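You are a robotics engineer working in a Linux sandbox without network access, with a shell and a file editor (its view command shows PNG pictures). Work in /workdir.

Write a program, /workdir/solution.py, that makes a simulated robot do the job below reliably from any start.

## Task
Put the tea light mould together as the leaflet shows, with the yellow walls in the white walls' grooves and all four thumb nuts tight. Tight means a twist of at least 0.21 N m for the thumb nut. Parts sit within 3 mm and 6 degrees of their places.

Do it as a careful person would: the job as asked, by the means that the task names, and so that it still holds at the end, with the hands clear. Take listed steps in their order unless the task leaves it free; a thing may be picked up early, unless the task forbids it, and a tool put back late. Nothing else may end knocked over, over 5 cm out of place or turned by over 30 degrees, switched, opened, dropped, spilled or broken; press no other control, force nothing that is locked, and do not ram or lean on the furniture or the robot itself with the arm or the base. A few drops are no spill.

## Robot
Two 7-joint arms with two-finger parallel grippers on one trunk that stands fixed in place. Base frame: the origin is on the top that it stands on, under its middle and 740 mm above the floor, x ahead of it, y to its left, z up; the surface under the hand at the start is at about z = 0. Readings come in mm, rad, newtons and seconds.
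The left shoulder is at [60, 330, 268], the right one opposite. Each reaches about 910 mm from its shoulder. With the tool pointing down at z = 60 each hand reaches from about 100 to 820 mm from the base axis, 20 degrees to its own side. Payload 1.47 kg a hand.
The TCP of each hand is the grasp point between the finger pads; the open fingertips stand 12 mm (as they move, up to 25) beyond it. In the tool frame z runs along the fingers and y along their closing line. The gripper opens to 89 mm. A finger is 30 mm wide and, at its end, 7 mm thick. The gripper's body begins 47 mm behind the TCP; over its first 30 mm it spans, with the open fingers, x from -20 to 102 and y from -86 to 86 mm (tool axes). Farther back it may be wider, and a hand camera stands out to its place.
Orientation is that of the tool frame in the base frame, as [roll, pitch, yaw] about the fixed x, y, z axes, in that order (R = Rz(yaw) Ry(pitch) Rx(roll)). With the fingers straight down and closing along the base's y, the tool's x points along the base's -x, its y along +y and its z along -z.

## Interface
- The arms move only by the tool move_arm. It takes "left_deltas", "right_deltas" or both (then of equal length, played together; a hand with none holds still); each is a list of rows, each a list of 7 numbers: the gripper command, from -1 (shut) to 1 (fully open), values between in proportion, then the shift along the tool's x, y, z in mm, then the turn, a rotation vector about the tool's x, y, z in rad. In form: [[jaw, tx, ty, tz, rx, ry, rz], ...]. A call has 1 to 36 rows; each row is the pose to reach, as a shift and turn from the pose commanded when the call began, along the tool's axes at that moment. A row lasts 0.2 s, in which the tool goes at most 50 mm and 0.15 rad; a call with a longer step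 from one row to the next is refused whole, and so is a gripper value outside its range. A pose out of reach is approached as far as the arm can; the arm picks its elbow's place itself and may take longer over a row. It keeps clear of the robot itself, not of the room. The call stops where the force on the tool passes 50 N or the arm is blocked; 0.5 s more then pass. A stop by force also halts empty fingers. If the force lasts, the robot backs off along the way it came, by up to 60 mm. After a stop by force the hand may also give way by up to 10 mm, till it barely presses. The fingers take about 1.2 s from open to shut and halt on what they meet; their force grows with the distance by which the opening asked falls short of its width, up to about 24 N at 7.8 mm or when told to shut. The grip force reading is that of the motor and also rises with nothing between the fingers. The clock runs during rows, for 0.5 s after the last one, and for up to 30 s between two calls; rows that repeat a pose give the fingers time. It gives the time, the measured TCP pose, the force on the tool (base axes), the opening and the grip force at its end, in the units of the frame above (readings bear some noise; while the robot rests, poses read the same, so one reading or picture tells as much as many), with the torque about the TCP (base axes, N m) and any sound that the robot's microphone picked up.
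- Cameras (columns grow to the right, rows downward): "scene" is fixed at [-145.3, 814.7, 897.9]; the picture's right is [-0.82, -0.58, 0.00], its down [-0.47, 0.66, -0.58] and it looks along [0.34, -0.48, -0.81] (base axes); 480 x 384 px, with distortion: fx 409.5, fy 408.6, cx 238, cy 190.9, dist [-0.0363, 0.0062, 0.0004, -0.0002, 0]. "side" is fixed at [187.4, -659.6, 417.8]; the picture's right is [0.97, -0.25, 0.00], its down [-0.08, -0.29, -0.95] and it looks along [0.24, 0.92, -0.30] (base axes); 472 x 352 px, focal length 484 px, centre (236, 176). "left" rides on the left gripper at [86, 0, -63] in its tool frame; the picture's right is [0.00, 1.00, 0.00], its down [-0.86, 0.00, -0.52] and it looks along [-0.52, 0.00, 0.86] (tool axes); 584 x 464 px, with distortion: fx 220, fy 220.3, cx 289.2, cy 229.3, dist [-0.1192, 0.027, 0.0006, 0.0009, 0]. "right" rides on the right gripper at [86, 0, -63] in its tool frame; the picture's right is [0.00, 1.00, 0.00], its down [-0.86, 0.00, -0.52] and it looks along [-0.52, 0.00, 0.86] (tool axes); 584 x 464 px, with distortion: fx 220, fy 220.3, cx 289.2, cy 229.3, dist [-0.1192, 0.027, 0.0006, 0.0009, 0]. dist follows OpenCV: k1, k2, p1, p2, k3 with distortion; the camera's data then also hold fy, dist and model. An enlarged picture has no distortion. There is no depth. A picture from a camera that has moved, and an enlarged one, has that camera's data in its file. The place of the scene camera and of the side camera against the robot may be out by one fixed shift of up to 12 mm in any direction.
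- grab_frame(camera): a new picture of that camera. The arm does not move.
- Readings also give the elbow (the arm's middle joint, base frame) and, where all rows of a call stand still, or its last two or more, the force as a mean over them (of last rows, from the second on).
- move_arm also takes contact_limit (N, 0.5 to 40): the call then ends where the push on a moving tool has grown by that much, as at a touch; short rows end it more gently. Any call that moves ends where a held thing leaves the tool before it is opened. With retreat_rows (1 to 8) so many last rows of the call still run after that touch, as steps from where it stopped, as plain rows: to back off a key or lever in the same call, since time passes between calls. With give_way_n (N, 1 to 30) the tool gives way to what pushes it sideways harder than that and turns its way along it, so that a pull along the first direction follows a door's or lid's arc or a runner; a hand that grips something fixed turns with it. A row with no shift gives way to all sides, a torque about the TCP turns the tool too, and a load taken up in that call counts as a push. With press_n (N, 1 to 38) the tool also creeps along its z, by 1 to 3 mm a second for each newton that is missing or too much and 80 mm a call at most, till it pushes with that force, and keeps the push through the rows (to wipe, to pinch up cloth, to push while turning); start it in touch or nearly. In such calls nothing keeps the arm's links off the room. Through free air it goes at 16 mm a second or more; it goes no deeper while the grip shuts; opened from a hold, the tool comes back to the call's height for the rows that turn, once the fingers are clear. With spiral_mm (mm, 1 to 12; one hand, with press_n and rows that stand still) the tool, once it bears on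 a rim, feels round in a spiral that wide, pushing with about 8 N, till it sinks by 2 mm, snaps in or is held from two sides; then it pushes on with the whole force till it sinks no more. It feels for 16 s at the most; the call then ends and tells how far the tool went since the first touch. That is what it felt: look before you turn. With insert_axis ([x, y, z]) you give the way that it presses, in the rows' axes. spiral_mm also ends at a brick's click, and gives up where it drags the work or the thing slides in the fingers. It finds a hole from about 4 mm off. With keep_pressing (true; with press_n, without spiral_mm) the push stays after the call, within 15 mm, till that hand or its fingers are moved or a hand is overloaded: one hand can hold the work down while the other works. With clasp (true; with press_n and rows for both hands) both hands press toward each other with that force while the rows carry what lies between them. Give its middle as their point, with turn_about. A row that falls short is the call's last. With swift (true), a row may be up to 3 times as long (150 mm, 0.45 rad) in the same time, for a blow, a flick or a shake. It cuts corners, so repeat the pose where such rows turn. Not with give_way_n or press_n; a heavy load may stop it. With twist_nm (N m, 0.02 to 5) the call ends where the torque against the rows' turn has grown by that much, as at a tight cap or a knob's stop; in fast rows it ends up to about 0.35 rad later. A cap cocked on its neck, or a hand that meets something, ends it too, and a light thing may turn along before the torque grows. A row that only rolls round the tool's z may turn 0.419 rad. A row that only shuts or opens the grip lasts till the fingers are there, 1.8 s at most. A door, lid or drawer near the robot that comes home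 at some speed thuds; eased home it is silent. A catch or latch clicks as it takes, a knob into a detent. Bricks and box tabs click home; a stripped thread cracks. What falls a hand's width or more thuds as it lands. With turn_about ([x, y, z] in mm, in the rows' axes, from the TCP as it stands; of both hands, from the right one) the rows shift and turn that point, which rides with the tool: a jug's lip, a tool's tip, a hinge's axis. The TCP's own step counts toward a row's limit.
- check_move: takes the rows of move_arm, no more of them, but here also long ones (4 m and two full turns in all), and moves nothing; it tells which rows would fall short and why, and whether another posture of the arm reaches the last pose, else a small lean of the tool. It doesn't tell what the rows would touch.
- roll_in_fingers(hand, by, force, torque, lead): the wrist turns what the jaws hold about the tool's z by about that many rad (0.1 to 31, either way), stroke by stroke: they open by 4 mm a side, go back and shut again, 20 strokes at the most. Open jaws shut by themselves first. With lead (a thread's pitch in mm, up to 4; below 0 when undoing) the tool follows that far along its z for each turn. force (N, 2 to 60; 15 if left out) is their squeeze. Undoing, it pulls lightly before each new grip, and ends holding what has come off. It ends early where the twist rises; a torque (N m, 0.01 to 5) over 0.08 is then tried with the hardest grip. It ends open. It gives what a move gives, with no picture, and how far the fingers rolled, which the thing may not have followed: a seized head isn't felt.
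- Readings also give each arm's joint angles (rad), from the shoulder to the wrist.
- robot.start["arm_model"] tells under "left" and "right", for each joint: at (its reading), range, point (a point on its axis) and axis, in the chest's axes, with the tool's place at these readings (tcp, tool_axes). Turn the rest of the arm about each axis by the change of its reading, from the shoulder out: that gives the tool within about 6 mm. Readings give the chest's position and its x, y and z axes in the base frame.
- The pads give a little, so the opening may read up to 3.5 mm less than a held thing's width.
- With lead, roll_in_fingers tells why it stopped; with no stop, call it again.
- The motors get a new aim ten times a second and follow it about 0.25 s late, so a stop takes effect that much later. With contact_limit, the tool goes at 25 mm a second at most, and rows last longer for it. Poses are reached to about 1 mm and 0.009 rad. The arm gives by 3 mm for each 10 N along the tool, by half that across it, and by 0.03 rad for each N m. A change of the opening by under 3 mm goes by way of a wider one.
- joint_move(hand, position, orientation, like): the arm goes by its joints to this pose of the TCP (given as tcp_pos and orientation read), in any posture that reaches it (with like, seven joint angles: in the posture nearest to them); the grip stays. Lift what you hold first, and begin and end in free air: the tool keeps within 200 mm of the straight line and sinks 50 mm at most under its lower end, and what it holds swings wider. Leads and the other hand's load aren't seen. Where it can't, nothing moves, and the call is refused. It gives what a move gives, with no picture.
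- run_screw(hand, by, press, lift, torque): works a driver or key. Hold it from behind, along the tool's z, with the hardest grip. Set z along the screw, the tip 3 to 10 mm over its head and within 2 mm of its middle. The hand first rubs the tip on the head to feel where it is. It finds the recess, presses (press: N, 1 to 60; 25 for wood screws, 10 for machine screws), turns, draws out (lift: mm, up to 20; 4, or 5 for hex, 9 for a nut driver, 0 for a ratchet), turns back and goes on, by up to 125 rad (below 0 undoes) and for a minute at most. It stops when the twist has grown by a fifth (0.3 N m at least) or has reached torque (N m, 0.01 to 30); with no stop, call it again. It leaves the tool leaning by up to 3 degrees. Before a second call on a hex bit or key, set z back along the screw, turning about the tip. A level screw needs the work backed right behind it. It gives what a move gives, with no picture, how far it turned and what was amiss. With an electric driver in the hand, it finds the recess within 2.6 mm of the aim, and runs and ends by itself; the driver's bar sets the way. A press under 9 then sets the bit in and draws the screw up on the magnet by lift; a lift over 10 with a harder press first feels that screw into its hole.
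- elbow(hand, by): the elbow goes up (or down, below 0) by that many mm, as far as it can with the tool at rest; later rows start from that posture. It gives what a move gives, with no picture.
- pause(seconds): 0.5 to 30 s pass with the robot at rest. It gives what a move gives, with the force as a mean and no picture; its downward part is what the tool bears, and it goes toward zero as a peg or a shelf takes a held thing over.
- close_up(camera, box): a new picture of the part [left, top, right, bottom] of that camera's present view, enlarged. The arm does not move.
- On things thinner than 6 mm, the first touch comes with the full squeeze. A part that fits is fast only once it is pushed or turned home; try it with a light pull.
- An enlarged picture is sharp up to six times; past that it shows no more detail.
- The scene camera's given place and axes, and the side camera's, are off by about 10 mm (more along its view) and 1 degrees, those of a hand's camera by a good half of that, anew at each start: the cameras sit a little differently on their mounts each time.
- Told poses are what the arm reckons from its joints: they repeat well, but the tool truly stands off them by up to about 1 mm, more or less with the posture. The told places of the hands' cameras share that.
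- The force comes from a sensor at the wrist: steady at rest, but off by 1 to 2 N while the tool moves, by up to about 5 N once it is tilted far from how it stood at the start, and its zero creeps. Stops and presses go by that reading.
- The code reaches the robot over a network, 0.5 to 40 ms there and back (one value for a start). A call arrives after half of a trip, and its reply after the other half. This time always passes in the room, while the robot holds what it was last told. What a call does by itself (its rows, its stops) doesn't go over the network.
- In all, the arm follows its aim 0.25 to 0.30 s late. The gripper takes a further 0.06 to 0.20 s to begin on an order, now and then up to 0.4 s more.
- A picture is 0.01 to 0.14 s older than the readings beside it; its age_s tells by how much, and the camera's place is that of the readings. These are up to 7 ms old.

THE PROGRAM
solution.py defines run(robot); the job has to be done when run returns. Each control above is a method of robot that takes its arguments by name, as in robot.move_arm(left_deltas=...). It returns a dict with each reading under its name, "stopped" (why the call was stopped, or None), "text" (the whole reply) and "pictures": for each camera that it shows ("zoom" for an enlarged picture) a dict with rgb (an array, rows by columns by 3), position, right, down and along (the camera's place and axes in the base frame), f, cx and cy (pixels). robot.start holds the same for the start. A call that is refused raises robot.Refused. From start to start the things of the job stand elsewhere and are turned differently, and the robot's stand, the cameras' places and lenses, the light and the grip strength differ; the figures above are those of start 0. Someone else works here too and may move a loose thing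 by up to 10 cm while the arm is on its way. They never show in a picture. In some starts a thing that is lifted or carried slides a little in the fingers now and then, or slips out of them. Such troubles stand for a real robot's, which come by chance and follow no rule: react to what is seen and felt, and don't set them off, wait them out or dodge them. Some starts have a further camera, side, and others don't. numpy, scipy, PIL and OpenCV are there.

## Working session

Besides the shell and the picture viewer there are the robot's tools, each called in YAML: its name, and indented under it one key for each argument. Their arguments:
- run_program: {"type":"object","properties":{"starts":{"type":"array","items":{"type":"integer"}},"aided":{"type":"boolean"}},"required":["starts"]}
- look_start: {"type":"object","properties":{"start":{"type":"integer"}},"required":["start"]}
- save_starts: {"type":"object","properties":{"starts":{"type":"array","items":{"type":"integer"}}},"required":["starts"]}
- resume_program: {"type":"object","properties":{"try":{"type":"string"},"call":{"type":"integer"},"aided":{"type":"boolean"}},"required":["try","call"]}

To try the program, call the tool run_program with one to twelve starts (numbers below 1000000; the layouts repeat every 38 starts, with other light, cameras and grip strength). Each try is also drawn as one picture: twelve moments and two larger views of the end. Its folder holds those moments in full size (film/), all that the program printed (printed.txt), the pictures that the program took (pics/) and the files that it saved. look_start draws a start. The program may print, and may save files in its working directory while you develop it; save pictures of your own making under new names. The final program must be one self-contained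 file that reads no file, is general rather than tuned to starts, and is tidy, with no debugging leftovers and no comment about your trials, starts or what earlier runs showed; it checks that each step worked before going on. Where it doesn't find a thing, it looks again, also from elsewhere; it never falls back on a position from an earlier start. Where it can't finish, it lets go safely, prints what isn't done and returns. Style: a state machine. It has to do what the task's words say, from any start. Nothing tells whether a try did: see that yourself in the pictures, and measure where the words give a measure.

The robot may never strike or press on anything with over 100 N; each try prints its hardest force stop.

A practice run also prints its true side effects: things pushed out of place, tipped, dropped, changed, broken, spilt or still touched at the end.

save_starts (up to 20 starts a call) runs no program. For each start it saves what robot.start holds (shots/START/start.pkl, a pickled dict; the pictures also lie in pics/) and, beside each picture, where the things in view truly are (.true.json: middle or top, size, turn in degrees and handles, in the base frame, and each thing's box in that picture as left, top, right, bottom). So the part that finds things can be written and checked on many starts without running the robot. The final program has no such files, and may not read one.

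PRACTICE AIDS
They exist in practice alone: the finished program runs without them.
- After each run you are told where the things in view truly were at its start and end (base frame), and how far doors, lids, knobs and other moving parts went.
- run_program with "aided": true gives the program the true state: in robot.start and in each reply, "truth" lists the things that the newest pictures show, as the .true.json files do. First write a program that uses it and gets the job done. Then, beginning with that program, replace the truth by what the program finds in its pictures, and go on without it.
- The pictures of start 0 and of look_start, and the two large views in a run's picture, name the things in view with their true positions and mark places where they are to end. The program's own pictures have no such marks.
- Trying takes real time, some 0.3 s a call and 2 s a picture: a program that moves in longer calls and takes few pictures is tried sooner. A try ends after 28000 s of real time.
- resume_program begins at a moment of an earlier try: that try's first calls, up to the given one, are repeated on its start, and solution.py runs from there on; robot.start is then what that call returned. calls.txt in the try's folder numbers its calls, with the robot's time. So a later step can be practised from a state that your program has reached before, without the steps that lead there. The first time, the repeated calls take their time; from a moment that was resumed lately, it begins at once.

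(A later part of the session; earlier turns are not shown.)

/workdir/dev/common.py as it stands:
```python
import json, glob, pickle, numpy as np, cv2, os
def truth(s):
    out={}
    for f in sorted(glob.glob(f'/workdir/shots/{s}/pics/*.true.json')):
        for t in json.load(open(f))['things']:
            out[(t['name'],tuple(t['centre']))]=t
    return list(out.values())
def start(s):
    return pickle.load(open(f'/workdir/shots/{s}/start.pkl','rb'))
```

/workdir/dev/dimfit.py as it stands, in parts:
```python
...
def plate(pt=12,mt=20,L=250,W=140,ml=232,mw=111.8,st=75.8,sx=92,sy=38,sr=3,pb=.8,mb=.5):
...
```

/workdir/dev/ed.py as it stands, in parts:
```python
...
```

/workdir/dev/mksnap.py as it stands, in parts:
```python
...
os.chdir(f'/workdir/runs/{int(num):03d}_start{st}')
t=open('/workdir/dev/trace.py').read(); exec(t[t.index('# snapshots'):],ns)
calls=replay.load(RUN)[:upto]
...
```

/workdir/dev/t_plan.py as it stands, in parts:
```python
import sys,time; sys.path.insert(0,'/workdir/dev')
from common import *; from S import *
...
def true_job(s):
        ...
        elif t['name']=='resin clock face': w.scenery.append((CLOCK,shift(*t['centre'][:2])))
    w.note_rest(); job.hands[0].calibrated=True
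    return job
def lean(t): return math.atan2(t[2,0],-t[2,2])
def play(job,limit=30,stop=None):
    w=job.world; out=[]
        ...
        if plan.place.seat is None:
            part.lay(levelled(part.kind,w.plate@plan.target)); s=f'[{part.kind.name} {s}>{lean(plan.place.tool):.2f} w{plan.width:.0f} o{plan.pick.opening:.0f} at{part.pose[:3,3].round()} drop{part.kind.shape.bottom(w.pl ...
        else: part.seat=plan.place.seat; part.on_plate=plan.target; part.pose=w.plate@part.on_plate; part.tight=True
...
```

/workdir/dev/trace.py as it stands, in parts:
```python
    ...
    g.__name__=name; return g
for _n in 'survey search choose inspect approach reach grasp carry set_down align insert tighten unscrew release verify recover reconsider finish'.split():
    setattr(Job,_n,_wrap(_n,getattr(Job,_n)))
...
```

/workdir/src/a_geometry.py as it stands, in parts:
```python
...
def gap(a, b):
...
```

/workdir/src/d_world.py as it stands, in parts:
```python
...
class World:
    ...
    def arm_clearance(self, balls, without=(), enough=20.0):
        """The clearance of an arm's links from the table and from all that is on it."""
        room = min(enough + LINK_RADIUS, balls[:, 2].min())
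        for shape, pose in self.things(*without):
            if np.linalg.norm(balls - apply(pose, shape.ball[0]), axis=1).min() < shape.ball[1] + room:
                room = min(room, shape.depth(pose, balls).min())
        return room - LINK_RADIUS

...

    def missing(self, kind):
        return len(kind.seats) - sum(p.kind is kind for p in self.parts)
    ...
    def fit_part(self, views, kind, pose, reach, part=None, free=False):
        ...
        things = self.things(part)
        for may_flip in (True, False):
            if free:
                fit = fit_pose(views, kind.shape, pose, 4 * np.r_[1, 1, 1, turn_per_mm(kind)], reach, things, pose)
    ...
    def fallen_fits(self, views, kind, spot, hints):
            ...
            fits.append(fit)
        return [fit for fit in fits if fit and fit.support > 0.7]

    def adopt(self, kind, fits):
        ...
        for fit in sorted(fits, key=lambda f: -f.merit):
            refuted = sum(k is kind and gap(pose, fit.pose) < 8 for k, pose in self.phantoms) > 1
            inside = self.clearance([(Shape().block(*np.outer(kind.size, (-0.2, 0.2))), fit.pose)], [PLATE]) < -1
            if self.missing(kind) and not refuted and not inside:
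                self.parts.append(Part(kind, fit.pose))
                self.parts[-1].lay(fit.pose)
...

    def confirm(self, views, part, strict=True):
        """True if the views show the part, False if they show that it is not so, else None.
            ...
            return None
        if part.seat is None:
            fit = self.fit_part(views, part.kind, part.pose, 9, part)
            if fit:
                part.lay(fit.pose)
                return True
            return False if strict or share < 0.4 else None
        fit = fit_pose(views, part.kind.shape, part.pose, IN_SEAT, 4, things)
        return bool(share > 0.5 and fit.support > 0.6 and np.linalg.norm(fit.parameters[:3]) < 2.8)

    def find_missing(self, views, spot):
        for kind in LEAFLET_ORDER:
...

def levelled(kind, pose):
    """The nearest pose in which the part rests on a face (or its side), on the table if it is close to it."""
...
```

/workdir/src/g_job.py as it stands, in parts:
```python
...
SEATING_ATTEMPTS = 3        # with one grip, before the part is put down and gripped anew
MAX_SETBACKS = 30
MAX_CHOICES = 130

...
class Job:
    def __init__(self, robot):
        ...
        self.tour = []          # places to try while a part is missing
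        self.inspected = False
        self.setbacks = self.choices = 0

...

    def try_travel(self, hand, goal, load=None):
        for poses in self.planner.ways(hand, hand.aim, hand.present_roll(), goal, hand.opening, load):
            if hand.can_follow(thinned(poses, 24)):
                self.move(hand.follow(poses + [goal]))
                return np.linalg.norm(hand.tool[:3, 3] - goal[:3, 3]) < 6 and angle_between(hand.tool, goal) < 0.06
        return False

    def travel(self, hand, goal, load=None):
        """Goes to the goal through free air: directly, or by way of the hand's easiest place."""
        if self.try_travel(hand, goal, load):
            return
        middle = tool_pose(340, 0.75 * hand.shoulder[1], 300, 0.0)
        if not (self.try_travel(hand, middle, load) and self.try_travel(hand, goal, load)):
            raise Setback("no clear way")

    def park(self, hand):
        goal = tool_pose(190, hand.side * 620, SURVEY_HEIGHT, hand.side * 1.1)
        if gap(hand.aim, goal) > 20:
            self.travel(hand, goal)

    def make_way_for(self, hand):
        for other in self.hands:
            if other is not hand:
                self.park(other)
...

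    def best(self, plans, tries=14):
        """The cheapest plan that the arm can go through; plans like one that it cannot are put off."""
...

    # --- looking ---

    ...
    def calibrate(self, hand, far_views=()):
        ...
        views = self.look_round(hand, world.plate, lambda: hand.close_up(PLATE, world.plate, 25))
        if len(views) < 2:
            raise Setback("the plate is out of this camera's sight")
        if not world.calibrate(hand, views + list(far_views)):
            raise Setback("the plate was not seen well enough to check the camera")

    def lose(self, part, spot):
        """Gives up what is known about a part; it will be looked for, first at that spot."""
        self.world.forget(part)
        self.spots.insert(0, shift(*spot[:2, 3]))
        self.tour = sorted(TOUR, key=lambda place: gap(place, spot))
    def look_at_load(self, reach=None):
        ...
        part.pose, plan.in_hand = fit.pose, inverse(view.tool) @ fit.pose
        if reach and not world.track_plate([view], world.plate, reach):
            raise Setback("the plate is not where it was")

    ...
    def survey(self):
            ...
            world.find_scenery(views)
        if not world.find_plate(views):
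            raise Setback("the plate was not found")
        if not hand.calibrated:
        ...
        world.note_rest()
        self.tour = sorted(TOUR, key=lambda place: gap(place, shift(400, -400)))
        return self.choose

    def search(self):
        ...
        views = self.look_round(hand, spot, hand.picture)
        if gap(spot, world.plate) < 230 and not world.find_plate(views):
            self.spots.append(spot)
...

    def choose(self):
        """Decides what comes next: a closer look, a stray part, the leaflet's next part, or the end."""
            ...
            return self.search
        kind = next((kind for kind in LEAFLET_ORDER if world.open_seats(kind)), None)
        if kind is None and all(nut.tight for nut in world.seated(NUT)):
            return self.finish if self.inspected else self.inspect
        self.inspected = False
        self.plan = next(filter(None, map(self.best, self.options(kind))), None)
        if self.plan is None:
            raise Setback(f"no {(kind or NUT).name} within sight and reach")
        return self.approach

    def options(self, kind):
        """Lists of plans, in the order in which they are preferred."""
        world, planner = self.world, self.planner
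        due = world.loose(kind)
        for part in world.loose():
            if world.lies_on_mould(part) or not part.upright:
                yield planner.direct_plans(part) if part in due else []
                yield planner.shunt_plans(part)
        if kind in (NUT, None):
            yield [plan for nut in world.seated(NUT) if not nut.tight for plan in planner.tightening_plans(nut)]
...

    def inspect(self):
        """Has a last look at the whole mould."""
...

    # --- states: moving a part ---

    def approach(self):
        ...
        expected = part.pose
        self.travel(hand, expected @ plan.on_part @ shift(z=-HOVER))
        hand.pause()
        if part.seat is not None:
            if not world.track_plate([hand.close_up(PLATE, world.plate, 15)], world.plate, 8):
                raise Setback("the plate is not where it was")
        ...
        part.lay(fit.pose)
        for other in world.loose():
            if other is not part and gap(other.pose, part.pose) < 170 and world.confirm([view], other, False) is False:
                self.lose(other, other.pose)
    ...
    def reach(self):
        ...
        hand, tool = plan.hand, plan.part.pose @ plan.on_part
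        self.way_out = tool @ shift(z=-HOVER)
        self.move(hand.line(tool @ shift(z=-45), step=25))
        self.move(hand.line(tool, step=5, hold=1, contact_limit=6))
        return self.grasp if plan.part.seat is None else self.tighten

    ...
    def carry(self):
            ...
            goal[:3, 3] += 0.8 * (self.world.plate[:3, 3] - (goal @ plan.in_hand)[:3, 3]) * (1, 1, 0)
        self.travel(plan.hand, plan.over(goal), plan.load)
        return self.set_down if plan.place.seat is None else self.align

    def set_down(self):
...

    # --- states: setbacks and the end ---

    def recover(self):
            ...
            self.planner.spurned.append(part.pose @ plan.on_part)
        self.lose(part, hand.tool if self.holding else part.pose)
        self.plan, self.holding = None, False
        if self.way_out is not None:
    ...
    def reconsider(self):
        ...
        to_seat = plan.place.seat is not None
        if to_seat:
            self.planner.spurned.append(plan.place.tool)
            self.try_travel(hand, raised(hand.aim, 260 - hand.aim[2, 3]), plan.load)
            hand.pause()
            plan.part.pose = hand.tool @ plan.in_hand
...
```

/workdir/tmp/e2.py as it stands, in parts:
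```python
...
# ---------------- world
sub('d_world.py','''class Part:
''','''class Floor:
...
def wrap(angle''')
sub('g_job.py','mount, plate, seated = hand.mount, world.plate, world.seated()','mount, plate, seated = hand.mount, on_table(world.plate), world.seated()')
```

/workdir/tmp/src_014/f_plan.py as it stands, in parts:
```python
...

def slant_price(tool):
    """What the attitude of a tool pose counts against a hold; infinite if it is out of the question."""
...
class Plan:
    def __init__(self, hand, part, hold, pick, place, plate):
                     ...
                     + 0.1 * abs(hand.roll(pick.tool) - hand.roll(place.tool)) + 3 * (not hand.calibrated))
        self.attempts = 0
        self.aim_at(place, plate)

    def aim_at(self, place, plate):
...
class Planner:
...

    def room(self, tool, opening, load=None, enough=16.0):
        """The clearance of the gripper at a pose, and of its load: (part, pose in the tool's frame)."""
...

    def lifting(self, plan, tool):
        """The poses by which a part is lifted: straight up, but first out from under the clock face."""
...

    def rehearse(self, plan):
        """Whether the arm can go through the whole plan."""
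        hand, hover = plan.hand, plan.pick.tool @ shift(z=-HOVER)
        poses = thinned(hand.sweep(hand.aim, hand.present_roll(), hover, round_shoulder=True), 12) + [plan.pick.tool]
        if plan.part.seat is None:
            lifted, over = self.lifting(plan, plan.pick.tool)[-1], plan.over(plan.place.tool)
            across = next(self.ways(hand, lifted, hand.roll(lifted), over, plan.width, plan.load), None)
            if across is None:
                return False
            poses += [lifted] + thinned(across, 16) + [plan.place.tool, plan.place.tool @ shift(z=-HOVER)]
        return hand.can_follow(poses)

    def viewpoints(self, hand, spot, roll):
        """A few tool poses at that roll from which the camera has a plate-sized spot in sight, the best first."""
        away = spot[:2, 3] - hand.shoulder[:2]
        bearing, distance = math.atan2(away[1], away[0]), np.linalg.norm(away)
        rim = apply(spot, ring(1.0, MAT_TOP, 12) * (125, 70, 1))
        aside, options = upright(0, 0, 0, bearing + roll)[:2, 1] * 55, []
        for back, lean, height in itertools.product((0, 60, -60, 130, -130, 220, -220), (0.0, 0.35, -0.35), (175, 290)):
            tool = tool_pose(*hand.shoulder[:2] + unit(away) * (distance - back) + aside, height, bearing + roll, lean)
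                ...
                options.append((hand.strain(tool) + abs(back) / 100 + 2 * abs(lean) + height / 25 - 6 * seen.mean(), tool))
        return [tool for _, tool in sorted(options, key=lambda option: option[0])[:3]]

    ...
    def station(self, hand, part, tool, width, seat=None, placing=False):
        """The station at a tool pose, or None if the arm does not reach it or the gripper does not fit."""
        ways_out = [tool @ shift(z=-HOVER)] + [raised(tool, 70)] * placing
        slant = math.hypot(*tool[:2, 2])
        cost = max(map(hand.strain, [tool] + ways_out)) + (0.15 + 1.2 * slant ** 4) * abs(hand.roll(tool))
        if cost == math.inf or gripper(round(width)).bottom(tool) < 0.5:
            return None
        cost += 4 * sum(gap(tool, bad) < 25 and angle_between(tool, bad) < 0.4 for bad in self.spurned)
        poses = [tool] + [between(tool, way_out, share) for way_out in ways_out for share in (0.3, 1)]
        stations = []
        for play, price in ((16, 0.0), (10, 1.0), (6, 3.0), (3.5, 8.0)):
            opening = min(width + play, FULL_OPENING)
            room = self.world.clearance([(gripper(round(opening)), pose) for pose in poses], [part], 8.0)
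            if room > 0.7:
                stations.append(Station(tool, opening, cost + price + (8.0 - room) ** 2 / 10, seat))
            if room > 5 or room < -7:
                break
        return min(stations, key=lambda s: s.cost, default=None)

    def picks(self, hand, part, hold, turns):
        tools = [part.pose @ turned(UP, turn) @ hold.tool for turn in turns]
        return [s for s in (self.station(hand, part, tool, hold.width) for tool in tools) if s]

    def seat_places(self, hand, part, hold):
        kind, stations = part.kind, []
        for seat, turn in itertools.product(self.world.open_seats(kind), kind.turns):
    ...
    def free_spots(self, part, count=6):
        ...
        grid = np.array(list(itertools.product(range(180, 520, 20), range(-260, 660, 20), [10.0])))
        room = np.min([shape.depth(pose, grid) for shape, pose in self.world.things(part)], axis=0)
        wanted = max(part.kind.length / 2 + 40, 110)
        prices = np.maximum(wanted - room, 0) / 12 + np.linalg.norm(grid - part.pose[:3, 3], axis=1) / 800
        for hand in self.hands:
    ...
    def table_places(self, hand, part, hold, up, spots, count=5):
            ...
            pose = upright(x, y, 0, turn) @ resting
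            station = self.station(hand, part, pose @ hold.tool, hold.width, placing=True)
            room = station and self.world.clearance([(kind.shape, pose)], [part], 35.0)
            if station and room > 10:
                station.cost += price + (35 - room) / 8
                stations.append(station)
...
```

```bash
cd /workdir && cat > tmp/e3.py <<'E'
import sys; sys.path.insert(0,'/workdir/dev')
from ed import *
# ---------------- world
sub('d_world.py','''        for may_flip in (True, False):
''','''        for may_flip in (kind in self.tumbled or not kind.round, False):
''')
sub('d_world.py','''        return [fit for fit in fits if fit and fit.support > 0.7]
''','''        return [fit for fit in fits if fit and (kind.shape.bottom(fit.pose) < 4
                                                or self.clearance([(kind.shape, fit.pose)]) < 4)]

    def credible(self, kind, fit):
        """Whether a fit is good, and in a place where a part can be."""
        refuted = sum(k is kind and gap(pose, fit.pose) < 8 for k, pose in self.phantoms) > 1
        body = Shape().block(*np.outer(kind.size, (-0.33, 0.33)))
        return (fit.support > 0.7 and fit.score > 0.44 and not refuted and kind.shape.bottom(fit.pose) > -3.5
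                and self.floor.margin([fit.pose[:3, 3]])[0] > -20 and self.clearance([(body, fit.pose)], [PLATE]) > -1)
''')
between('d_world.py','            refuted = sum(k is kind and gap(pose, fit.pose) < 8 for k, pose in self.phantoms) > 1\n            inside','                self.parts.append(Part','''            if self.missing(kind) and self.credible(kind, fit):
''')
between('d_world.py','    def confirm(self','def levelled','''    def confirm(self, views, part):
        """True if the views show the part, False if they show that it is not so, else None."""
        things = self.things(part)
        share, sight = tint_share(views, part.kind, part.pose, things)
        if sight < 0.4:
            return None
        if part.seat is not None:
            fit = fit_pose(views, part.kind.shape, part.pose, IN_SEAT, 4, things)
            return bool(share > 0.4 and fit.support > 0.55 and np.linalg.norm(fit.parameters[:3]) < 2.8)
        fit = self.fit_part(views, part.kind, part.pose, 9, part)
        if fit:
            part.lay(fit.pose)
            return True
        return False if sight > 0.9 or share < 0.4 else None

    def find_missing(self, views, spot):
        for kind in filter(self.missing, LEAFLET_ORDER):
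            fits = self.standing_fits(views, kind, (spot[:2, 3] - 260, spot[:2, 3] + 260))
            if kind in self.tumbled:
                seats = [self.plate @ kind.seats[seat] for seat in self.open_seats(kind)]
                hints = [fit.pose for fit in fits] + [seat for seat in seats if gap(seat, spot) < 260]
                fits = self.fallen_fits(views, kind, spot, hints)
            self.adopt(kind, fits)

    def take_in(self, views, spot):
        """Brings the surroundings of a spot up to date; returns the places of parts that were gone."""
        self.note_floor(views)
        self.find_missing(views, spot)
        exposed = [p for p in self.parts if (p.seat is None or p.doubted) and gap(p.pose, spot) < 190]
        gone = [part for part in exposed if self.confirm(views, part) is False]
        for part in exposed:
            part.doubted = False
        for part in gone:
            self.forget(part)
            if self.tumbled or part.seat is not None:
                self.tumbled.add(part.kind)
        if gone:
            self.find_missing(views, spot)
        for part in gone:       # one that is nowhere else, while its tint shows in its seat, is still there
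            if (self.missing(part.kind) and part.seat in self.open_seats(part.kind)
                    and tint_share(views, part.kind, part.pose, self.things())[0] > 0.5):
                self.parts.append(part)
        return [part.pose for part in gone]


''')
# ---------------- planner
sub('f_plan.py','''def slant_price(tool):''','''def slant(tool):
    """The sine of the angle between the fingers and the vertical."""
    return math.hypot(*tool[:2, 2])


def stand_offs(tool):
    """The poses from which a tool pose is approached: a slanting hand first stops higher up."""
    hover = tool @ shift(z=-HOVER)
    return [raised(hover, 80 * slant(tool)), hover] if slant(tool) > 0.55 else [hover]


def slant_price(tool):''')
between('f_plan.py','    def room(self','    def lifting','''    def room(self, hand, tool, opening, load=None, enough=16.0):
        """The clearances of the arm, and of the gripper with its load: (part, pose in the tool's frame)."""
        movers, held = [(gripper(round(opening)), tool)], []
        if load is not None:
            movers.append((load[0].kind.shape, tool @ load[1]))
            held.append(load[0])
        return np.array([self.world.arm_clearance(hand.links(tool), held, enough),
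                         self.world.clearance(movers, held, enough)])

    def ways(self, hand, start, start_roll, goal, opening, load=None):
        """Lists of poses from start to goal that stay in reach and clear of everything known."""
        needed = np.minimum(*(self.room(hand, pose, opening, load) for pose in (start, goal))) - (6.0, 1.0)
        limit = max(hand.stretch_strain(start), hand.stretch_strain(goal)) + 3
        for lift, round_shoulder in itertools.product((0.0, 70.0, 170.0, 260.0), (False, True)):
            poses = hand.sweep(start, start_roll, goal, lift, round_shoulder)
            halfway = [between(a, b, 0.5) for a, b in zip(poses, poses[1:])]
            if all(hand.stretch_strain(pose) <= limit and all(self.room(hand, pose, opening, load) >= needed)
                   for pose in poses + halfway):
                yield poses

''')
between('f_plan.py','    def rehearse','    def viewpoints','''    def rehearse(self, plan):
        """The station of the plan that the arm cannot get to, or None if it can go through all of it."""
        hand, stops = plan.hand, stand_offs(plan.pick.tool)
        picking = thinned(hand.sweep(hand.aim, hand.present_roll(), stops[0], round_shoulder=True), 11)
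        picking += stops[1:] + [plan.pick.tool]
        if not hand.can_follow(picking):
            return plan.pick
        if plan.part.seat is None:
            lifted, over = self.lifting(plan, plan.pick.tool)[-1], plan.over(plan.place.tool)
            across = next(self.ways(hand, lifted, hand.roll(lifted), over, plan.width, plan.load), None)
            placing = [plan.place.tool, plan.place.tool @ shift(z=-HOVER)]
            if across is None or not hand.can_follow(picking + [lifted] + thinned(across, 16) + placing):
                return plan.place
        return None

''')
between('f_plan.py','        for back, lean, height in itertools.product((0, 60','        return [tool for _, tool','''        for back, lean, height in itertools.product((0, 60, -60, 130, -130, 220, -220), (0.0, 0.35, -0.35), (175, 300)):
            tool = tool_pose(*hand.shoulder[:2] + unit(away) * (distance - back) + aside, height, bearing + roll, lean)
            camera, fingers = tool @ hand.mount, gripper(round(hand.opening), False)
            seen = hand.lens.shows(apply(inverse(camera), rim), 15) & ~fingers.hides(tool, camera[:3, 3], rim, 3)
            safe = height == 300 or self.world.floor.margin([tool[:3, 3], camera[:3, 3]]).min() > 0
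            if safe and hand.strain(tool) < 4 and seen.mean() > 0.5 and all(self.room(hand, tool, hand.opening, None, 25) >= 24):
                options.append((hand.strain(tool) + abs(back) / 100 + 2 * abs(lean) + height / 25 - 6 * seen.mean(), tool))
''')
between('f_plan.py','        ways_out = [tool @ shift(z=-HOVER)]','    def picks','''        ways_out = [tool @ shift(z=-HOVER)] + [raised(tool, 70)] * placing
        stops = [tool] + ways_out + stand_offs(tool)[:-1]
        cost = max(map(hand.strain, stops)) + (0.15 + 0.8 * slant(tool) ** 4) * abs(hand.roll(tool))
        if cost == math.inf or gripper(round(width)).bottom(tool) < 0.5:
            return None
        cost += 4 * sum(gap(tool, bad) < 25 and angle_between(tool, bad) < 0.4 for bad in self.spurned)
        poses = stops + [between(tool, way_out, 0.3) for way_out in ways_out]
        stations = []
        for play, price in ((16, 0.0), (10, 1.0), (6, 3.0), (3.5, 8.0)):
            opening = min(width + play, FULL_OPENING)
            room = self.world.clearance([(gripper(round(opening)), pose) for pose in poses], [part], 8.0)
            if room > 0.7:
                stations.append(Station(tool, opening, cost + price + (8.0 - room) ** 2 / 10, seat))
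            if room > 5 or room < -7:
                break
        if not stations:
            return None
        station = min(stations, key=lambda s: s.cost)
        room = self.world.arm_clearance(np.vstack([hand.links(pose) for pose in stops[:2]]), [part], 40.0)
        station.cost += (40.0 - room) ** 2 / 250
        return station if room > 5 else None

''')
sub('f_plan.py','''        room = np.min([shape.depth(pose, grid) for shape, pose in self.world.things(part)], axis=0)
''','''        room = np.min([shape.depth(pose, grid) for shape, pose in self.world.things(part)]
                      + [self.world.floor.margin(grid) - 20], axis=0)
''')
sub('f_plan.py','''            station = self.station(hand, part, pose @ hold.tool, hold.width, placing=True)
            room = station and self.world.clearance([(kind.shape, pose)], [part], 35.0)
            if station and room > 10:
''','''            room = min(self.world.clearance([(kind.shape, pose)], [part], 35.0),
                       self.world.floor.margin(apply(pose, kind.shape.corners)).min() - 20)
            station = room > 10 and self.station(hand, part, pose @ hold.tool, hold.width, placing=True)
            if station:
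''')
sub('f_plan.py','''        self.attempts = 0
''','''        self.attempts = 0
        self.touched = False    # whether the fingers have come near the part
''')
# ---------------- job
sub('g_job.py','''MAX_SETBACKS = 30
MAX_CHOICES = 130''','''MAX_SETBACKS, MAX_STALLS, MAX_CHOICES = 30, 4, 100''')
sub('g_job.py','''        self.inspected = False
        self.setbacks = self.choices = 0''','''        self.setbacks = self.stalls = self.choices = 0''')
between('g_job.py','    def try_travel','    def park','''    def try_travel(self, hand, goal, load=None):
        for poses in self.planner.ways(hand, hand.aim, hand.present_roll(), goal, hand.opening, load):
            if hand.can_follow(thinned(poses, 24)):
                hand.came_by = [goal, hand.aim]
                self.move(hand.follow(poses + [goal]))
                return np.linalg.norm(hand.tool[:3, 3] - goal[:3, 3]) < 6 and angle_between(hand.tool, goal) < 0.06
        return False

    def travel(self, hand, goal, load=None):
        """Goes to the goal through free air: directly, by way of the hand's easiest place, or back as it came."""
        middle = tool_pose(340, 0.75 * hand.shoulder[1], 300, 0.0)
        for detour in ([], [middle], hand.came_by + [middle]):
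            if all(self.try_travel(hand, stop, load) for stop in detour + [goal]):
                return
        raise Setback("no clear way")

    def mind_arm(self, hand, goal):
        """Makes sure that the forearm and the wrist will be clear when the tool shifts on to the goal."""
        hand.raise_elbow(70 - 55 * slant(goal))
        if self.world.arm_clearance(hand.present_links() + goal[:3, 3] - hand.tool[:3, 3], [self.plan.part]) < 0:
            raise Setback("there is no room for the arm")

''')
between('g_job.py','    def best(self','    # --- looking','''    def best(self, plans, tries=40):
        """The cheapest plan that the arm can go through; plans like one that it cannot are put off."""
        for _ in range(tries):
            if not plans:
                break
            plan = min(plans, key=lambda p: p.cost)
            self.make_way_for(plan.hand)
            fault = self.planner.rehearse(plan)
            if fault is None:
                return plan
            plans = [other for other in plans if other is not plan and other.pick is not fault]
            for other in plans:
                other.cost += 3 * (other.place is fault) + (other.pick is plan.pick) + (other.hand is plan.hand)
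        return None

''')
sub('g_job.py','''        """Gives up what is known about a part; it will be looked for, first at that spot."""
        self.world.forget(part)
''','''        """Has a part looked for, first at that spot."""
        if part.seat is None:
            self.world.forget(part)
        part.doubted = True
''')
sub('g_job.py','''        if reach and not world.track_plate([view], world.plate, reach):
            raise''','''        if reach and world.track_plate([view], world.plate, reach) is False:
            raise''')
between('g_job.py','        if not world.find_plate(views):\n            raise Setback("the plate was not found")','        self.tour = sorted(TOUR, key=lambda place: gap(place, shift(400','''        if not world.find_plate(views) and world.plate is None:
            raise Setback("the plate was not found")
        world.note_floor(views)
        if not hand.calibrated:
            self.calibrate(hand, world.nearest_views(views, world.plate, 3))
            world.find_scenery(views)
        for kind in filter(world.missing, LEAFLET_ORDER):
            world.adopt(kind, world.standing_fits(views, kind, TABLE_AREA))
        world.note_rest()
        world.note_floor(views)
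''')
between('g_job.py','        if gap(spot, world.plate) < 230 and not world.find_plate(views):','    def choose','''        if len(views) < 2:
            return self.choose
        plate_lost = gap(spot, world.plate) < 200 and not world.find_plate(views)
        for place in world.take_in(views, spot):
            self.tour = sorted(TOUR, key=lambda other: gap(other, place))
        return self.survey if plate_lost else self.choose

''')
between('g_job.py','        if kind is None and all(nut.tight','    def options','''        if kind is None and all(nut.tight for nut in world.seated(NUT)):
            return self.finish
        self.plan = next(filter(None, map(self.best, self.options(kind))), None)
        return self.approach if self.plan else functools.partial(self.rethink, kind or NUT)

    def rethink(self, kind):
        """With no part of the due kind within sight and reach: has them all looked for afresh."""
        self.stalls += 1
        self.planner.spurned.clear()
        self.world.tumbled.add(kind)
        for part in self.world.loose(kind):
            self.world.phantoms += [(kind, part.pose)] * (not part.upright)
            self.lose(part, part.pose)
        return self.survey if self.stalls < MAX_STALLS else self.finish

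''')
sub('g_job.py','''        kind = next((kind for kind in LEAFLET_ORDER if world.open_seats(kind)), None)
        if kind is None and all(nut.tight for nut in world.seated(NUT)):
            return self.finish
        self.plan = next(filter(None, map(self.best, self.options(kind))), None)
        return self.approach if self.plan else functools.partial(self.rethink, kind or NUT)

    def rethink(self, kind):
        """With no part of the due kind within sight and reach: has them all looked for afresh."""
''','''        if world.due() is None:
            return self.finish
        self.plan = next(filter(None, map(self.best, self.options(world.due()))), None)
        return self.approach if self.plan else self.rethink

    def rethink(self):
        """With no part of the due kind within sight and reach: has them all looked for afresh."""
        kind = self.world.due()
''')
sub('g_job.py','        if kind in (NUT, None):','        if kind is NUT:')
sub('d_world.py','''    def missing(self, kind):''','''    def due(self):
        """The kind of part that the leaflet's next step is about, or None when all is done."""
        for kind in LEAFLET_ORDER:
            if self.open_seats(kind) or kind is NUT and not all(nut.tight for nut in self.seated(NUT)):
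                return kind
        return None

    def missing(self, kind):''')
between('g_job.py','    def inspect(self):','    # --- states: moving a part','')
sub('g_job.py','''        self.travel(hand, expected @ plan.on_part @ shift(z=-HOVER))
        hand.pause()
''','''        first, *lower = stand_offs(expected @ plan.on_part)
        self.travel(hand, first)
        self.mind_arm(hand, expected @ plan.on_part)
        for stop in lower:
            self.move(hand.line(stop, step=20))
        hand.pause()
''')
sub('g_job.py','''            if not world.track_plate([hand.close_up(PLATE, world.plate, 15)], world.plate, 8):''','''            if world.track_plate([hand.close_up(PLATE, world.plate, 15)], world.plate, 8) is False:''')
between('g_job.py','        for other in world.loose():\n            if other is not part and gap(other.pose, part.pose) < 170','            return self.choose\n        return self.reach','''        if gap(part.pose, expected) > 12 or angle_between(part.pose, expected) > 0.2:
''')
sub('g_job.py','''        self.way_out = tool @ shift(z=-HOVER)
        self.move(hand.line(tool @ shift(z=-45), step=25))
        self.move(hand.line(tool, step=5, hold=1, contact_limit=6))
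''','''        self.way_out, plan.touched = tool @ shift(z=-HOVER), True
        self.move(hand.line(tool @ shift(z=-45), step=25))
        self.move(hand.line(tool, step=5, hold=1, contact_limit=6))
        if np.linalg.norm(hand.tool[:3, 3] - tool[:3, 3]) > 4:
            raise Setback(f"the hand did not get to the {plan.part.kind.name}")
''')
sub('g_job.py','''        self.travel(plan.hand, plan.over(goal), plan.load)
''','''        self.travel(plan.hand, plan.over(goal), plan.load)
        self.mind_arm(plan.hand, goal)
''')
between('g_job.py','        if part.seat is None:\n            stayed','    # --- states: setbacks','''        if part.seat is None:
            stayed = world.confirm([hand.picture()], part)
        else:
            view = hand.close_up(PLATE, world.plate, 15)
            stayed = world.track_plate([view], world.plate, 9) is not False and world.confirm([view], part)
        if not stayed:
            raise Setback(f"the {part.kind.name} is not seen where it was left")
        return self.choose

''')
sub('g_job.py','''        self.lose(part, hand.tool if self.holding else part.pose)
''','''        if plan.touched and part.seat is None:
            self.world.tumbled.add(part.kind)
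        for core in self.world.seated(CORE):
            core.doubted = self.holding and not self.world.seated(BAR)
        self.lose(part, hand.tool if self.holding else part.pose)
''')
sub('g_job.py','''        if to_seat:
            self.planner.spurned.append(plan.place.tool)
''','''        self.planner.spurned.append(plan.place.tool)
        if to_seat:
''')
sub('/workdir/dev/trace.py',"choose inspect approach","choose rethink approach")
sub('/workdir/dev/t_plan.py',"    w.note_rest(); job.hands[0].calibrated=True","""    w.note_rest(); job.hands[0].calibrated=True
    x,y=np.meshgrid(np.arange(-80,760,6.),np.arange(-860,900,6.)); ymax=max(apply(p.pose,p.kind.shape.corners)[:,1].max() for p in w.parts)+20
    w.floor.margins=np.minimum(np.minimum(x+60,690-x),np.minimum(ymax-y,y+600)).astype(np.float32)""")
E
python3 tmp/e3.py && python3 dev/build.py && (python3 dev/t_plan.py 1 5 11 15 17 22 0 2 > tmp/o1.txt & python3 dev/t_plan.py 23 31 32 33 37 16 20 12 > tmp/o2.txt; wait); cat tmp/o1.txt tmp/o2.txt
```

```text
2281 lines
1 l1 l5/-0.25 l7/-0.25 l7/-0.50 l3 l4 l4 l12 l1 l3 r4 [thumb nut l5/-0.39>-0.39 w27 o43 at[ 340. -220.    8.] drop0.2] r3 roll-room 59 33s
5 l3 l5/-0.25 l4 l6/0.50 l4 [short wall l5/-0.52>-0.52 w65 o81 at[240. 500.  20.] drop0.0] l8/-0.50 l4 l6/-0.25 l1 r4 [thumb nut l2>-0.00 w27 o43 at[500. -60.   8.] drop0.2] [thumb nut l1>-0.00 w27 o43 at[500. -60.   8.] drop0.2] [thumb nut l1>-0.00 w27 o43 at[500. -60.   8.] drop0.2] [thumb nut l1>-0.00 w27 o43 at[500. -60.   8.] drop0.2] [thumb nut l1>-0.00 w27 o43 at[500. -60.   8.] drop0.2] [thumb nut l1>-0.00 w27 o43 at[500. -60.   8.] drop0.2] [thumb nut l1>-0.00 w27 o43 at[500. -60.   8.] drop0.2] [thumb nut l1>-0.00 w27 o43 at[500. -60.   8.] drop0.2] [thumb nut l1>-0.00 w27 o43 at[500. -60.   8.] drop0.2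] [thumb nut l1>-0.00 w27 o43 at[500. -60.   8.] drop0.2] [thumb nut l1>-0.00 w27 o43 at[500. -60.   8.] drop0.2] [thumb nut l1>-0.00 w27 o43 at[500. -60.   8.] drop0.2] [thumb nut l1>-0.00 w27 o43 at[500. -60.   8.] drop0.2] [thumb nut l1>-0.00 w27 o43 at[500. -60.   8.] drop0.2] [thumb nut l1>-0.00 w27 o43 at[500. -60.   8.] drop0.2] [thumb nut l1>-0.00 w27 o43 at[500. -60.   8.] drop0.2] [thumb nut l1>-0.00 w27 o43 at[500. -60.   8.] drop0.2] [thumb nut l1>-0.00 w27 o43 at[500. -60.   8.] drop0.2] [thumb nut l1>-0.00 w27 o43 at[500. -60.   8.] drop0.2] roll-room 16 113s
11 l1 l1 l6 l7/-0.50 l3 r6 l3 r8/-0.50 l1 l1 l1 [thumb nut l3/-0.39>-0.39 w27 o43 at[180. -20.   8.] drop0.2] l2 roll-room 60 32s
15 l5/-0.25 l7/-0.50 l3 l5/0.25 l3 l3 l4 r7 r1 l5 l7 [thumb nut l19/1.05>1.05 w27 o43 at[ 440. -180.    8.] drop0.2] r1 roll-room 60 65s
17 l1 r4 l4/-0.25 r13 l3 r8/0.25 l3 r4 r1 l1 r2 [thumb nut l5/-0.39>-0.39 w27 o43 at[ 300. -260.    8.] drop0.2] [thumb nut l4>-0.00 w27 o43 at[ 300. -260.    8.] drop0.2] [thumb nut l4>-0.00 w27 o43 at[ 300. -260.    8.] drop0.2] [thumb nut l4>-0.00 w27 o43 at[ 300. -260.    8.] drop0.2] [thumb nut l4>-0.00 w27 o43 at[ 300. -260.    8.] drop0.2] [thumb nut l4>-0.00 w27 o43 at[ 300. -260.    8.] drop0.2] [thumb nut l4>-0.00 w27 o43 at[ 300. -260.    8.] drop0.2] [thumb nut l4>-0.00 w27 o43 at[ 300. -260.    8.] drop0.2] [thumb nut l4>-0.00 w27 o43 at[ 300. -260.    8.] drop0.2] [thumb nut l4>-0.00 w27 o43 at[ 300. -260.    8.] drop0.2] [thumb nut l4>-0.00 w27 o43 at[ 300. -260.    8.] drop0.2] [thumb nut l4>-0.00 w27 o43 at[ 300. -260.    8.] drop0.2] [thumb nut l4>-0.00 w27 o43 at[ 300. -260.    8.] drop0.2] [thumb nut l4>-0.00 w27 o43 at[ 300. -260.    8.] drop0.2] [thumb nut l4>-0.00 w27 o43 at[ 300. -260.    8.] drop0.2] [thumb nut l4>-0.00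 w27 o43 at[ 300. -260.    8.] drop0.2] [thumb nut l4>-0.00 w27 o43 at[ 300. -260.    8.] drop0.2] [thumb nut l4>-0.00 w27 o43 at[ 300. -260.    8.] drop0.2] [thumb nut l4>-0.00 w27 o43 at[ 300. -260.    8.] drop0.2] roll-room 16 121s
22 l1 l7/-0.50 l3 l5/-0.25 l3 l4 l4 r8/-0.25 l1 r2 l13 NONE:thumb nut[array([ 146., -380.])] roll-room 43 24s
0 l5/-0.25 l12/0.75 l5/0.25 l9/0.75 l6/-0.25 l7/-0.25 l5/-0.25 l5/-0.25 l2 l3 r5 [thumb nut r5>-0.00 w27 o43 at[420. -40.   8.] drop0.2] [thumb nut l2>-0.00 w27 o43 at[420. -40.   8.] drop0.2] [thumb nut l1>-0.00 w27 o43 at[420. -40.   8.] drop0.2] [thumb nut l1>-0.00 w27 o43 at[420. -40.   8.] drop0.2] [thumb nut l1>-0.00 w27 o43 at[420. -40.   8.] drop0.2] [thumb nut l1>-0.00 w27 o43 at[420. -40.   8.] drop0.2] [thumb nut l1>-0.00 w27 o43 at[420. -40.   8.] drop0.2] [thumb nut l1>-0.00 w27 o43 at[420. -40.   8.] drop0.2] [thumb nut l1>-0.00 w27 o43 at[420. -40.   8.] drop0.2] [thumb nut l1>-0.00 w27 o43 at[420. -40.   8.] drop0.2] [thumb nut l1>-0.00 w27 o43 at[420. -40.   8.] drop0.2] [thumb nut l1>-0.00 w27 o43 at[420. -40.   8.] drop0.2] [thumb nut l1>-0.00 w27 o43 at[420. -40.   8.] drop0.2] [thumb nut l1>-0.00 w27 o43 at[420. -40.   8.] drop0.2] [thumb nut l1>-0.00 w27 o43 at[420. -40.   8.] drop0.2] [thumb nut l1>-0.00 w27 o43 at[420. -40.   8.] drop0.2] [thumb nut l1>-0.00 w27 o43 at[420. -40.   8.] drop0.2] [thumb nut l1>-0.00 w27 o43 at[420. -40.   8.] drop0.2] [thumb nut l1>-0.00 w27 o43 at[420. -40.   8.] drop0.2] roll-room 34 104s
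2 l5/-0.25 l5/0.25 l3 l5/-0.25 l6 r25/-0.25 l4 r16/-0.50 r1 l1 l1 r2 roll-room 17 42s
23 l5/-0.25 [mould core r18/0.92>0.92 w40 o56 at[340. 160.  10.] drop0.0] r1 l3 l4 r4 [short wall l7/-0.52>-0.52 w12 o28 at[200. 140.  20.] drop0.0] r3 l3 r6/-0.25 l1 r1 r3 [thumb nut r4/-0.26>-0.26 w27 o43 at[200. 140.   8.] drop0.2] r1 roll-room 35 39s
31 l2 l3 l3 l4/-0.25 l3 [short wall l14/0.92>0.92 w65 o81 at[280. 240.  20.] drop0.0] r6 r5/-0.25 r5/-0.25 l1 l1 l1 [thumb nut r14/0.92>0.92 w27 o43 at[ 400. -180.    8.] drop0.2] r1 roll-room 53 40s
32 r4 [mould core l18/0.92>0.92 w40 o50 at[320. 200.  10.] drop-0.0] r1 l3 l9/0.75 l3 l7/-0.25 l4 l9 l1 l1 r3 [thumb nut r16/1.05>1.05 w27 o43 at[ 340. -220.    8.] drop0.2] r3 roll-room 23 88s
33 l1 l3 l3 l3 r8 [short wall l8/0.79>0.79 w12 o28 at[300. 260.  20.] drop0.0] r4 l3 l4 r1 r1 [thumb nut r16/1.05>1.05 w27 o43 at[300. 260.   8.] drop0.2] r2 [thumb nut r5/-0.13>-0.13 w27 o43 at[300. 260.   8.] drop0.2] r3 roll-room 60 37s
37 l1 r4 l3 l4 l3 l8/-0.50 l4 r6/-0.25 l1 r2 r2 [thumb nut r12/0.92>0.92 w27 o43 at[360. 100.   8.] drop0.2] l1 roll-room 19 29s
16 l1 l6/-0.50 l4/-0.25 l4/-0.25 l8/-0.50 l9/-0.50 l4 r10/-0.50 r1 l2 r3 [thumb nut l16/0.52>0.52 w27 o43 at[300. 260.   8.] drop0.2] r2 roll-room 55 37s
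20 l4 l5/0.25 l4/-0.25 l5/-0.25 l3 r24/-0.50 l5 r7/-0.50 r1 l2 l12 [thumb nut r12/0.79>0.79 w27 o43 at[ 380. -220.    8.] drop0.2] r3 roll-room 47 36s
12 l6/-0.50 l6/-0.50 l7/0.50 l17/0.75 l9/-0.50 l9/0.50 l9/-0.50 [clamp bar r20/-0.13>-0.13 w36 o52 at[260. 140.   4.] drop-0.0] l8/-0.50 [thumb nut l2/0.13>0.13 w27 o43 at[460.  40.   8.] drop0.2] [thumb nut l2>-0.00 w27 o43 at[460.  40.   8.] drop0.2] [thumb nut l2>-0.00 w27 o43 at[460.  40.   8.] drop0.2] [thumb nut l2>-0.00 w27 o43 at[460.  40.   8.] drop0.2] [thumb nut l2>-0.00 w27 o43 at[460.  40.   8.] drop0.2] [thumb nut l2>-0.00 w27 o43 at[460.  40.   8.] drop0.2] [thumb nut l2>-0.00 w27 o43 at[460.  40.   8.] drop0.2] [thumb nut l2>-0.00 w27 o43 at[460.  40.   8.] drop0.2] [thumb nut l2>-0.00 w27 o43 at[460.  40.   8.] drop0.2] [thumb nut l2>-0.00 w27 o43 at[460.  40.   8.] drop0.2] [thumb nut l2>-0.00 w27 o43 at[460.  40.   8.] drop0.2] [thumb nut l2>-0.00 w27 o43 at[460.  40.   8.] drop0.2] [thumb nut l2>-0.00 w27 o43 at[460.  40.   8.] drop0.2] [thumb nut l2>-0.00 w27 o43 at[460.  40.   8.] drop0.2] [thumb nut l2>-0.00 w27 o43 at[460.  40.   8.] drop0.2] [thumb nut l2>-0.00 w27 o43 at[460.  40.   8.] drop0.2] [thumb nut l2>-0.00 w27 o43 at[460.  40.   8.] drop0.2] [thumb nut l2>-0.00 w27 o43 at[460.  40.   8.] drop0.2] [thumb nut l2>-0.00 w27 o43 at[460.  40.   8.] drop0.2] [thumb nut l2>-0.00 w27 o43 at[460.  40.   8.] drop0.2] [thumb nut l2>-0.00 w27 o43 at[460.  40.   8.] drop0.2] roll-room -31 181s
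```

```bash
cd /workdir && python3 - <<'E'
import sys; sys.path.insert(0,'/workdir/dev')
from ed import *
sub('d_world.py','''        """The clearance of an arm's links from the table and from all that is on it."""
''','''        """The clearance of an arm's links from the table and all on it; the robot itself minds the other arm."""
''')
sub('d_world.py','''            if np.linalg.norm(balls - apply(pose, shape.ball[0]), axis=1).min() < shape.ball[1] + room:
''','''            near = np.linalg.norm(balls - apply(pose, shape.ball[0]), axis=1).min() < shape.ball[1] + room
            if near and shape is not ARM_BASE:
''')
sub('/workdir/dev/t_plan.py',"def play(job,limit=30","def play(job,limit=17")
sub('/workdir/dev/t_plan.py',"[{part.kind.name} {s}>{lean(plan.place.tool):.2f} w{plan.width:.0f} o{plan.pick.opening:.0f} at{part.pose[:3,3].round()} drop{part.kind.shape.bottom(w.plate@plan.target):.1f}]","[{part.kind.name.split()[-2+(part.kind.round or part.kind is BAR)]} {s}>{lean(plan.place.tool):.2f} w{plan.width:.0f} at{part.pose[0,3]:.0f},{part.pose[1,3]:.0f}]")
E
(python3 dev/t_plan.py 1 5 11 15 17 22 0 2 > tmp/o1.txt & python3 dev/t_plan.py 23 31 32 33 37 16 20 12 > tmp/o2.txt; wait); cat tmp/o1.txt tmp/o2.txt
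```

```text
1 l1 l1 l4 l4/-0.25 l3 l3 l4 r10/-0.50 l1 r1 r1 [nut r7/-0.26>-0.26 w27 at340,-220] l1 roll-room 59 33s
5 l1 l5/-0.25 l3 l4 l3 l10/-0.50 l4 l4 l1 l1 l1 [nut l7/-0.39>-0.39 w27 at180,-80] l2 roll-room 16 27s
11 l1 l1 l4/-0.25 l6 l3 l4 l3 l7 l1 l1 l1 [nut l3/-0.39>-0.39 w27 at180,-20] l1 roll-room 60 24s
15 l4/-0.25 l5/-0.25 l3 l4 l3 l3 l4 r7 r1 l5 l6 [nut r17/1.18>1.18 w27 at440,-180] r1 roll-room 60 69s
17 l1 l1 l3 l6/-0.25 l3 l7 l3 l4 l1 l1 l4 [nut l5/-0.39>-0.39 w27 at300,-260] l3 roll-room 16 30s
22 l1 r7 l3 l3 l3 l3 r3 r4 l1 r2 l13 NONE:thumb nut[array([ 146., -380.])] roll-room 43 27s
0 l1 l6/-0.50 l4 l4/-0.25 l3 l3 l3 l4 l1 l1 l1 l5 roll-room 34 26s
2 r4 r2 l3 l4 l3 l10/-0.25 l4 r5/-0.25 r1 l1 l1 r2 roll-room 17 42s
23 r4 r12/-0.50 l3 l3 r4 l10/-0.25 l3 r4 l1 r1 r1 [nut r4/-0.26>-0.26 w27 at200,140] r1 roll-room 35 30s
31 l1 l2 l3 l3 l3 l15/-0.50 l6 r7 l1 l1 r1 [nut r15/-0.26>-0.26 w27 at320,-180] l1 roll-room 53 34s
32 r4 r8/-0.25 l3 l7/0.50 l3 l3 l3 r8/0.50 l1 l1 r1 [nut r15/1.18>1.18 w27 at340,-220] l1 roll-room 23 73s
33 l1 l3 l3 l3 l6 l10/-0.50 l3 l4 l1 r4 r1 [nut r13/-0.52>-0.52 w27 at300,260] l1 roll-room 60 29s
37 l1 r4 l3 l4 l3 l3 r3 r4 l1 r2 r2 [nut r10/-0.39>-0.39 w27 at380,-60] l1 roll-room 19 26s
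16 l1 l6/-0.50 l3 l3 l7/-0.25 l8/-0.50 l4 r8/-0.25 r1 r1 l2 [nut r13/-0.13>-0.13 w27 at300,260] l1 roll-room 55 43s
20 l4 r4 l3 l3 r3 l8/-0.50 l5 r5/-0.25 r1 l2 l12 [nut r8/-0.26>-0.26 w27 at380,-220] r1 roll-room 47 37s
12 l3 l4/-0.25 l3 l6/0.50 l3 l7/-0.25 l5/-0.25 l8/-0.50 l1 l1 l1 l11 roll-room -31 18s
```

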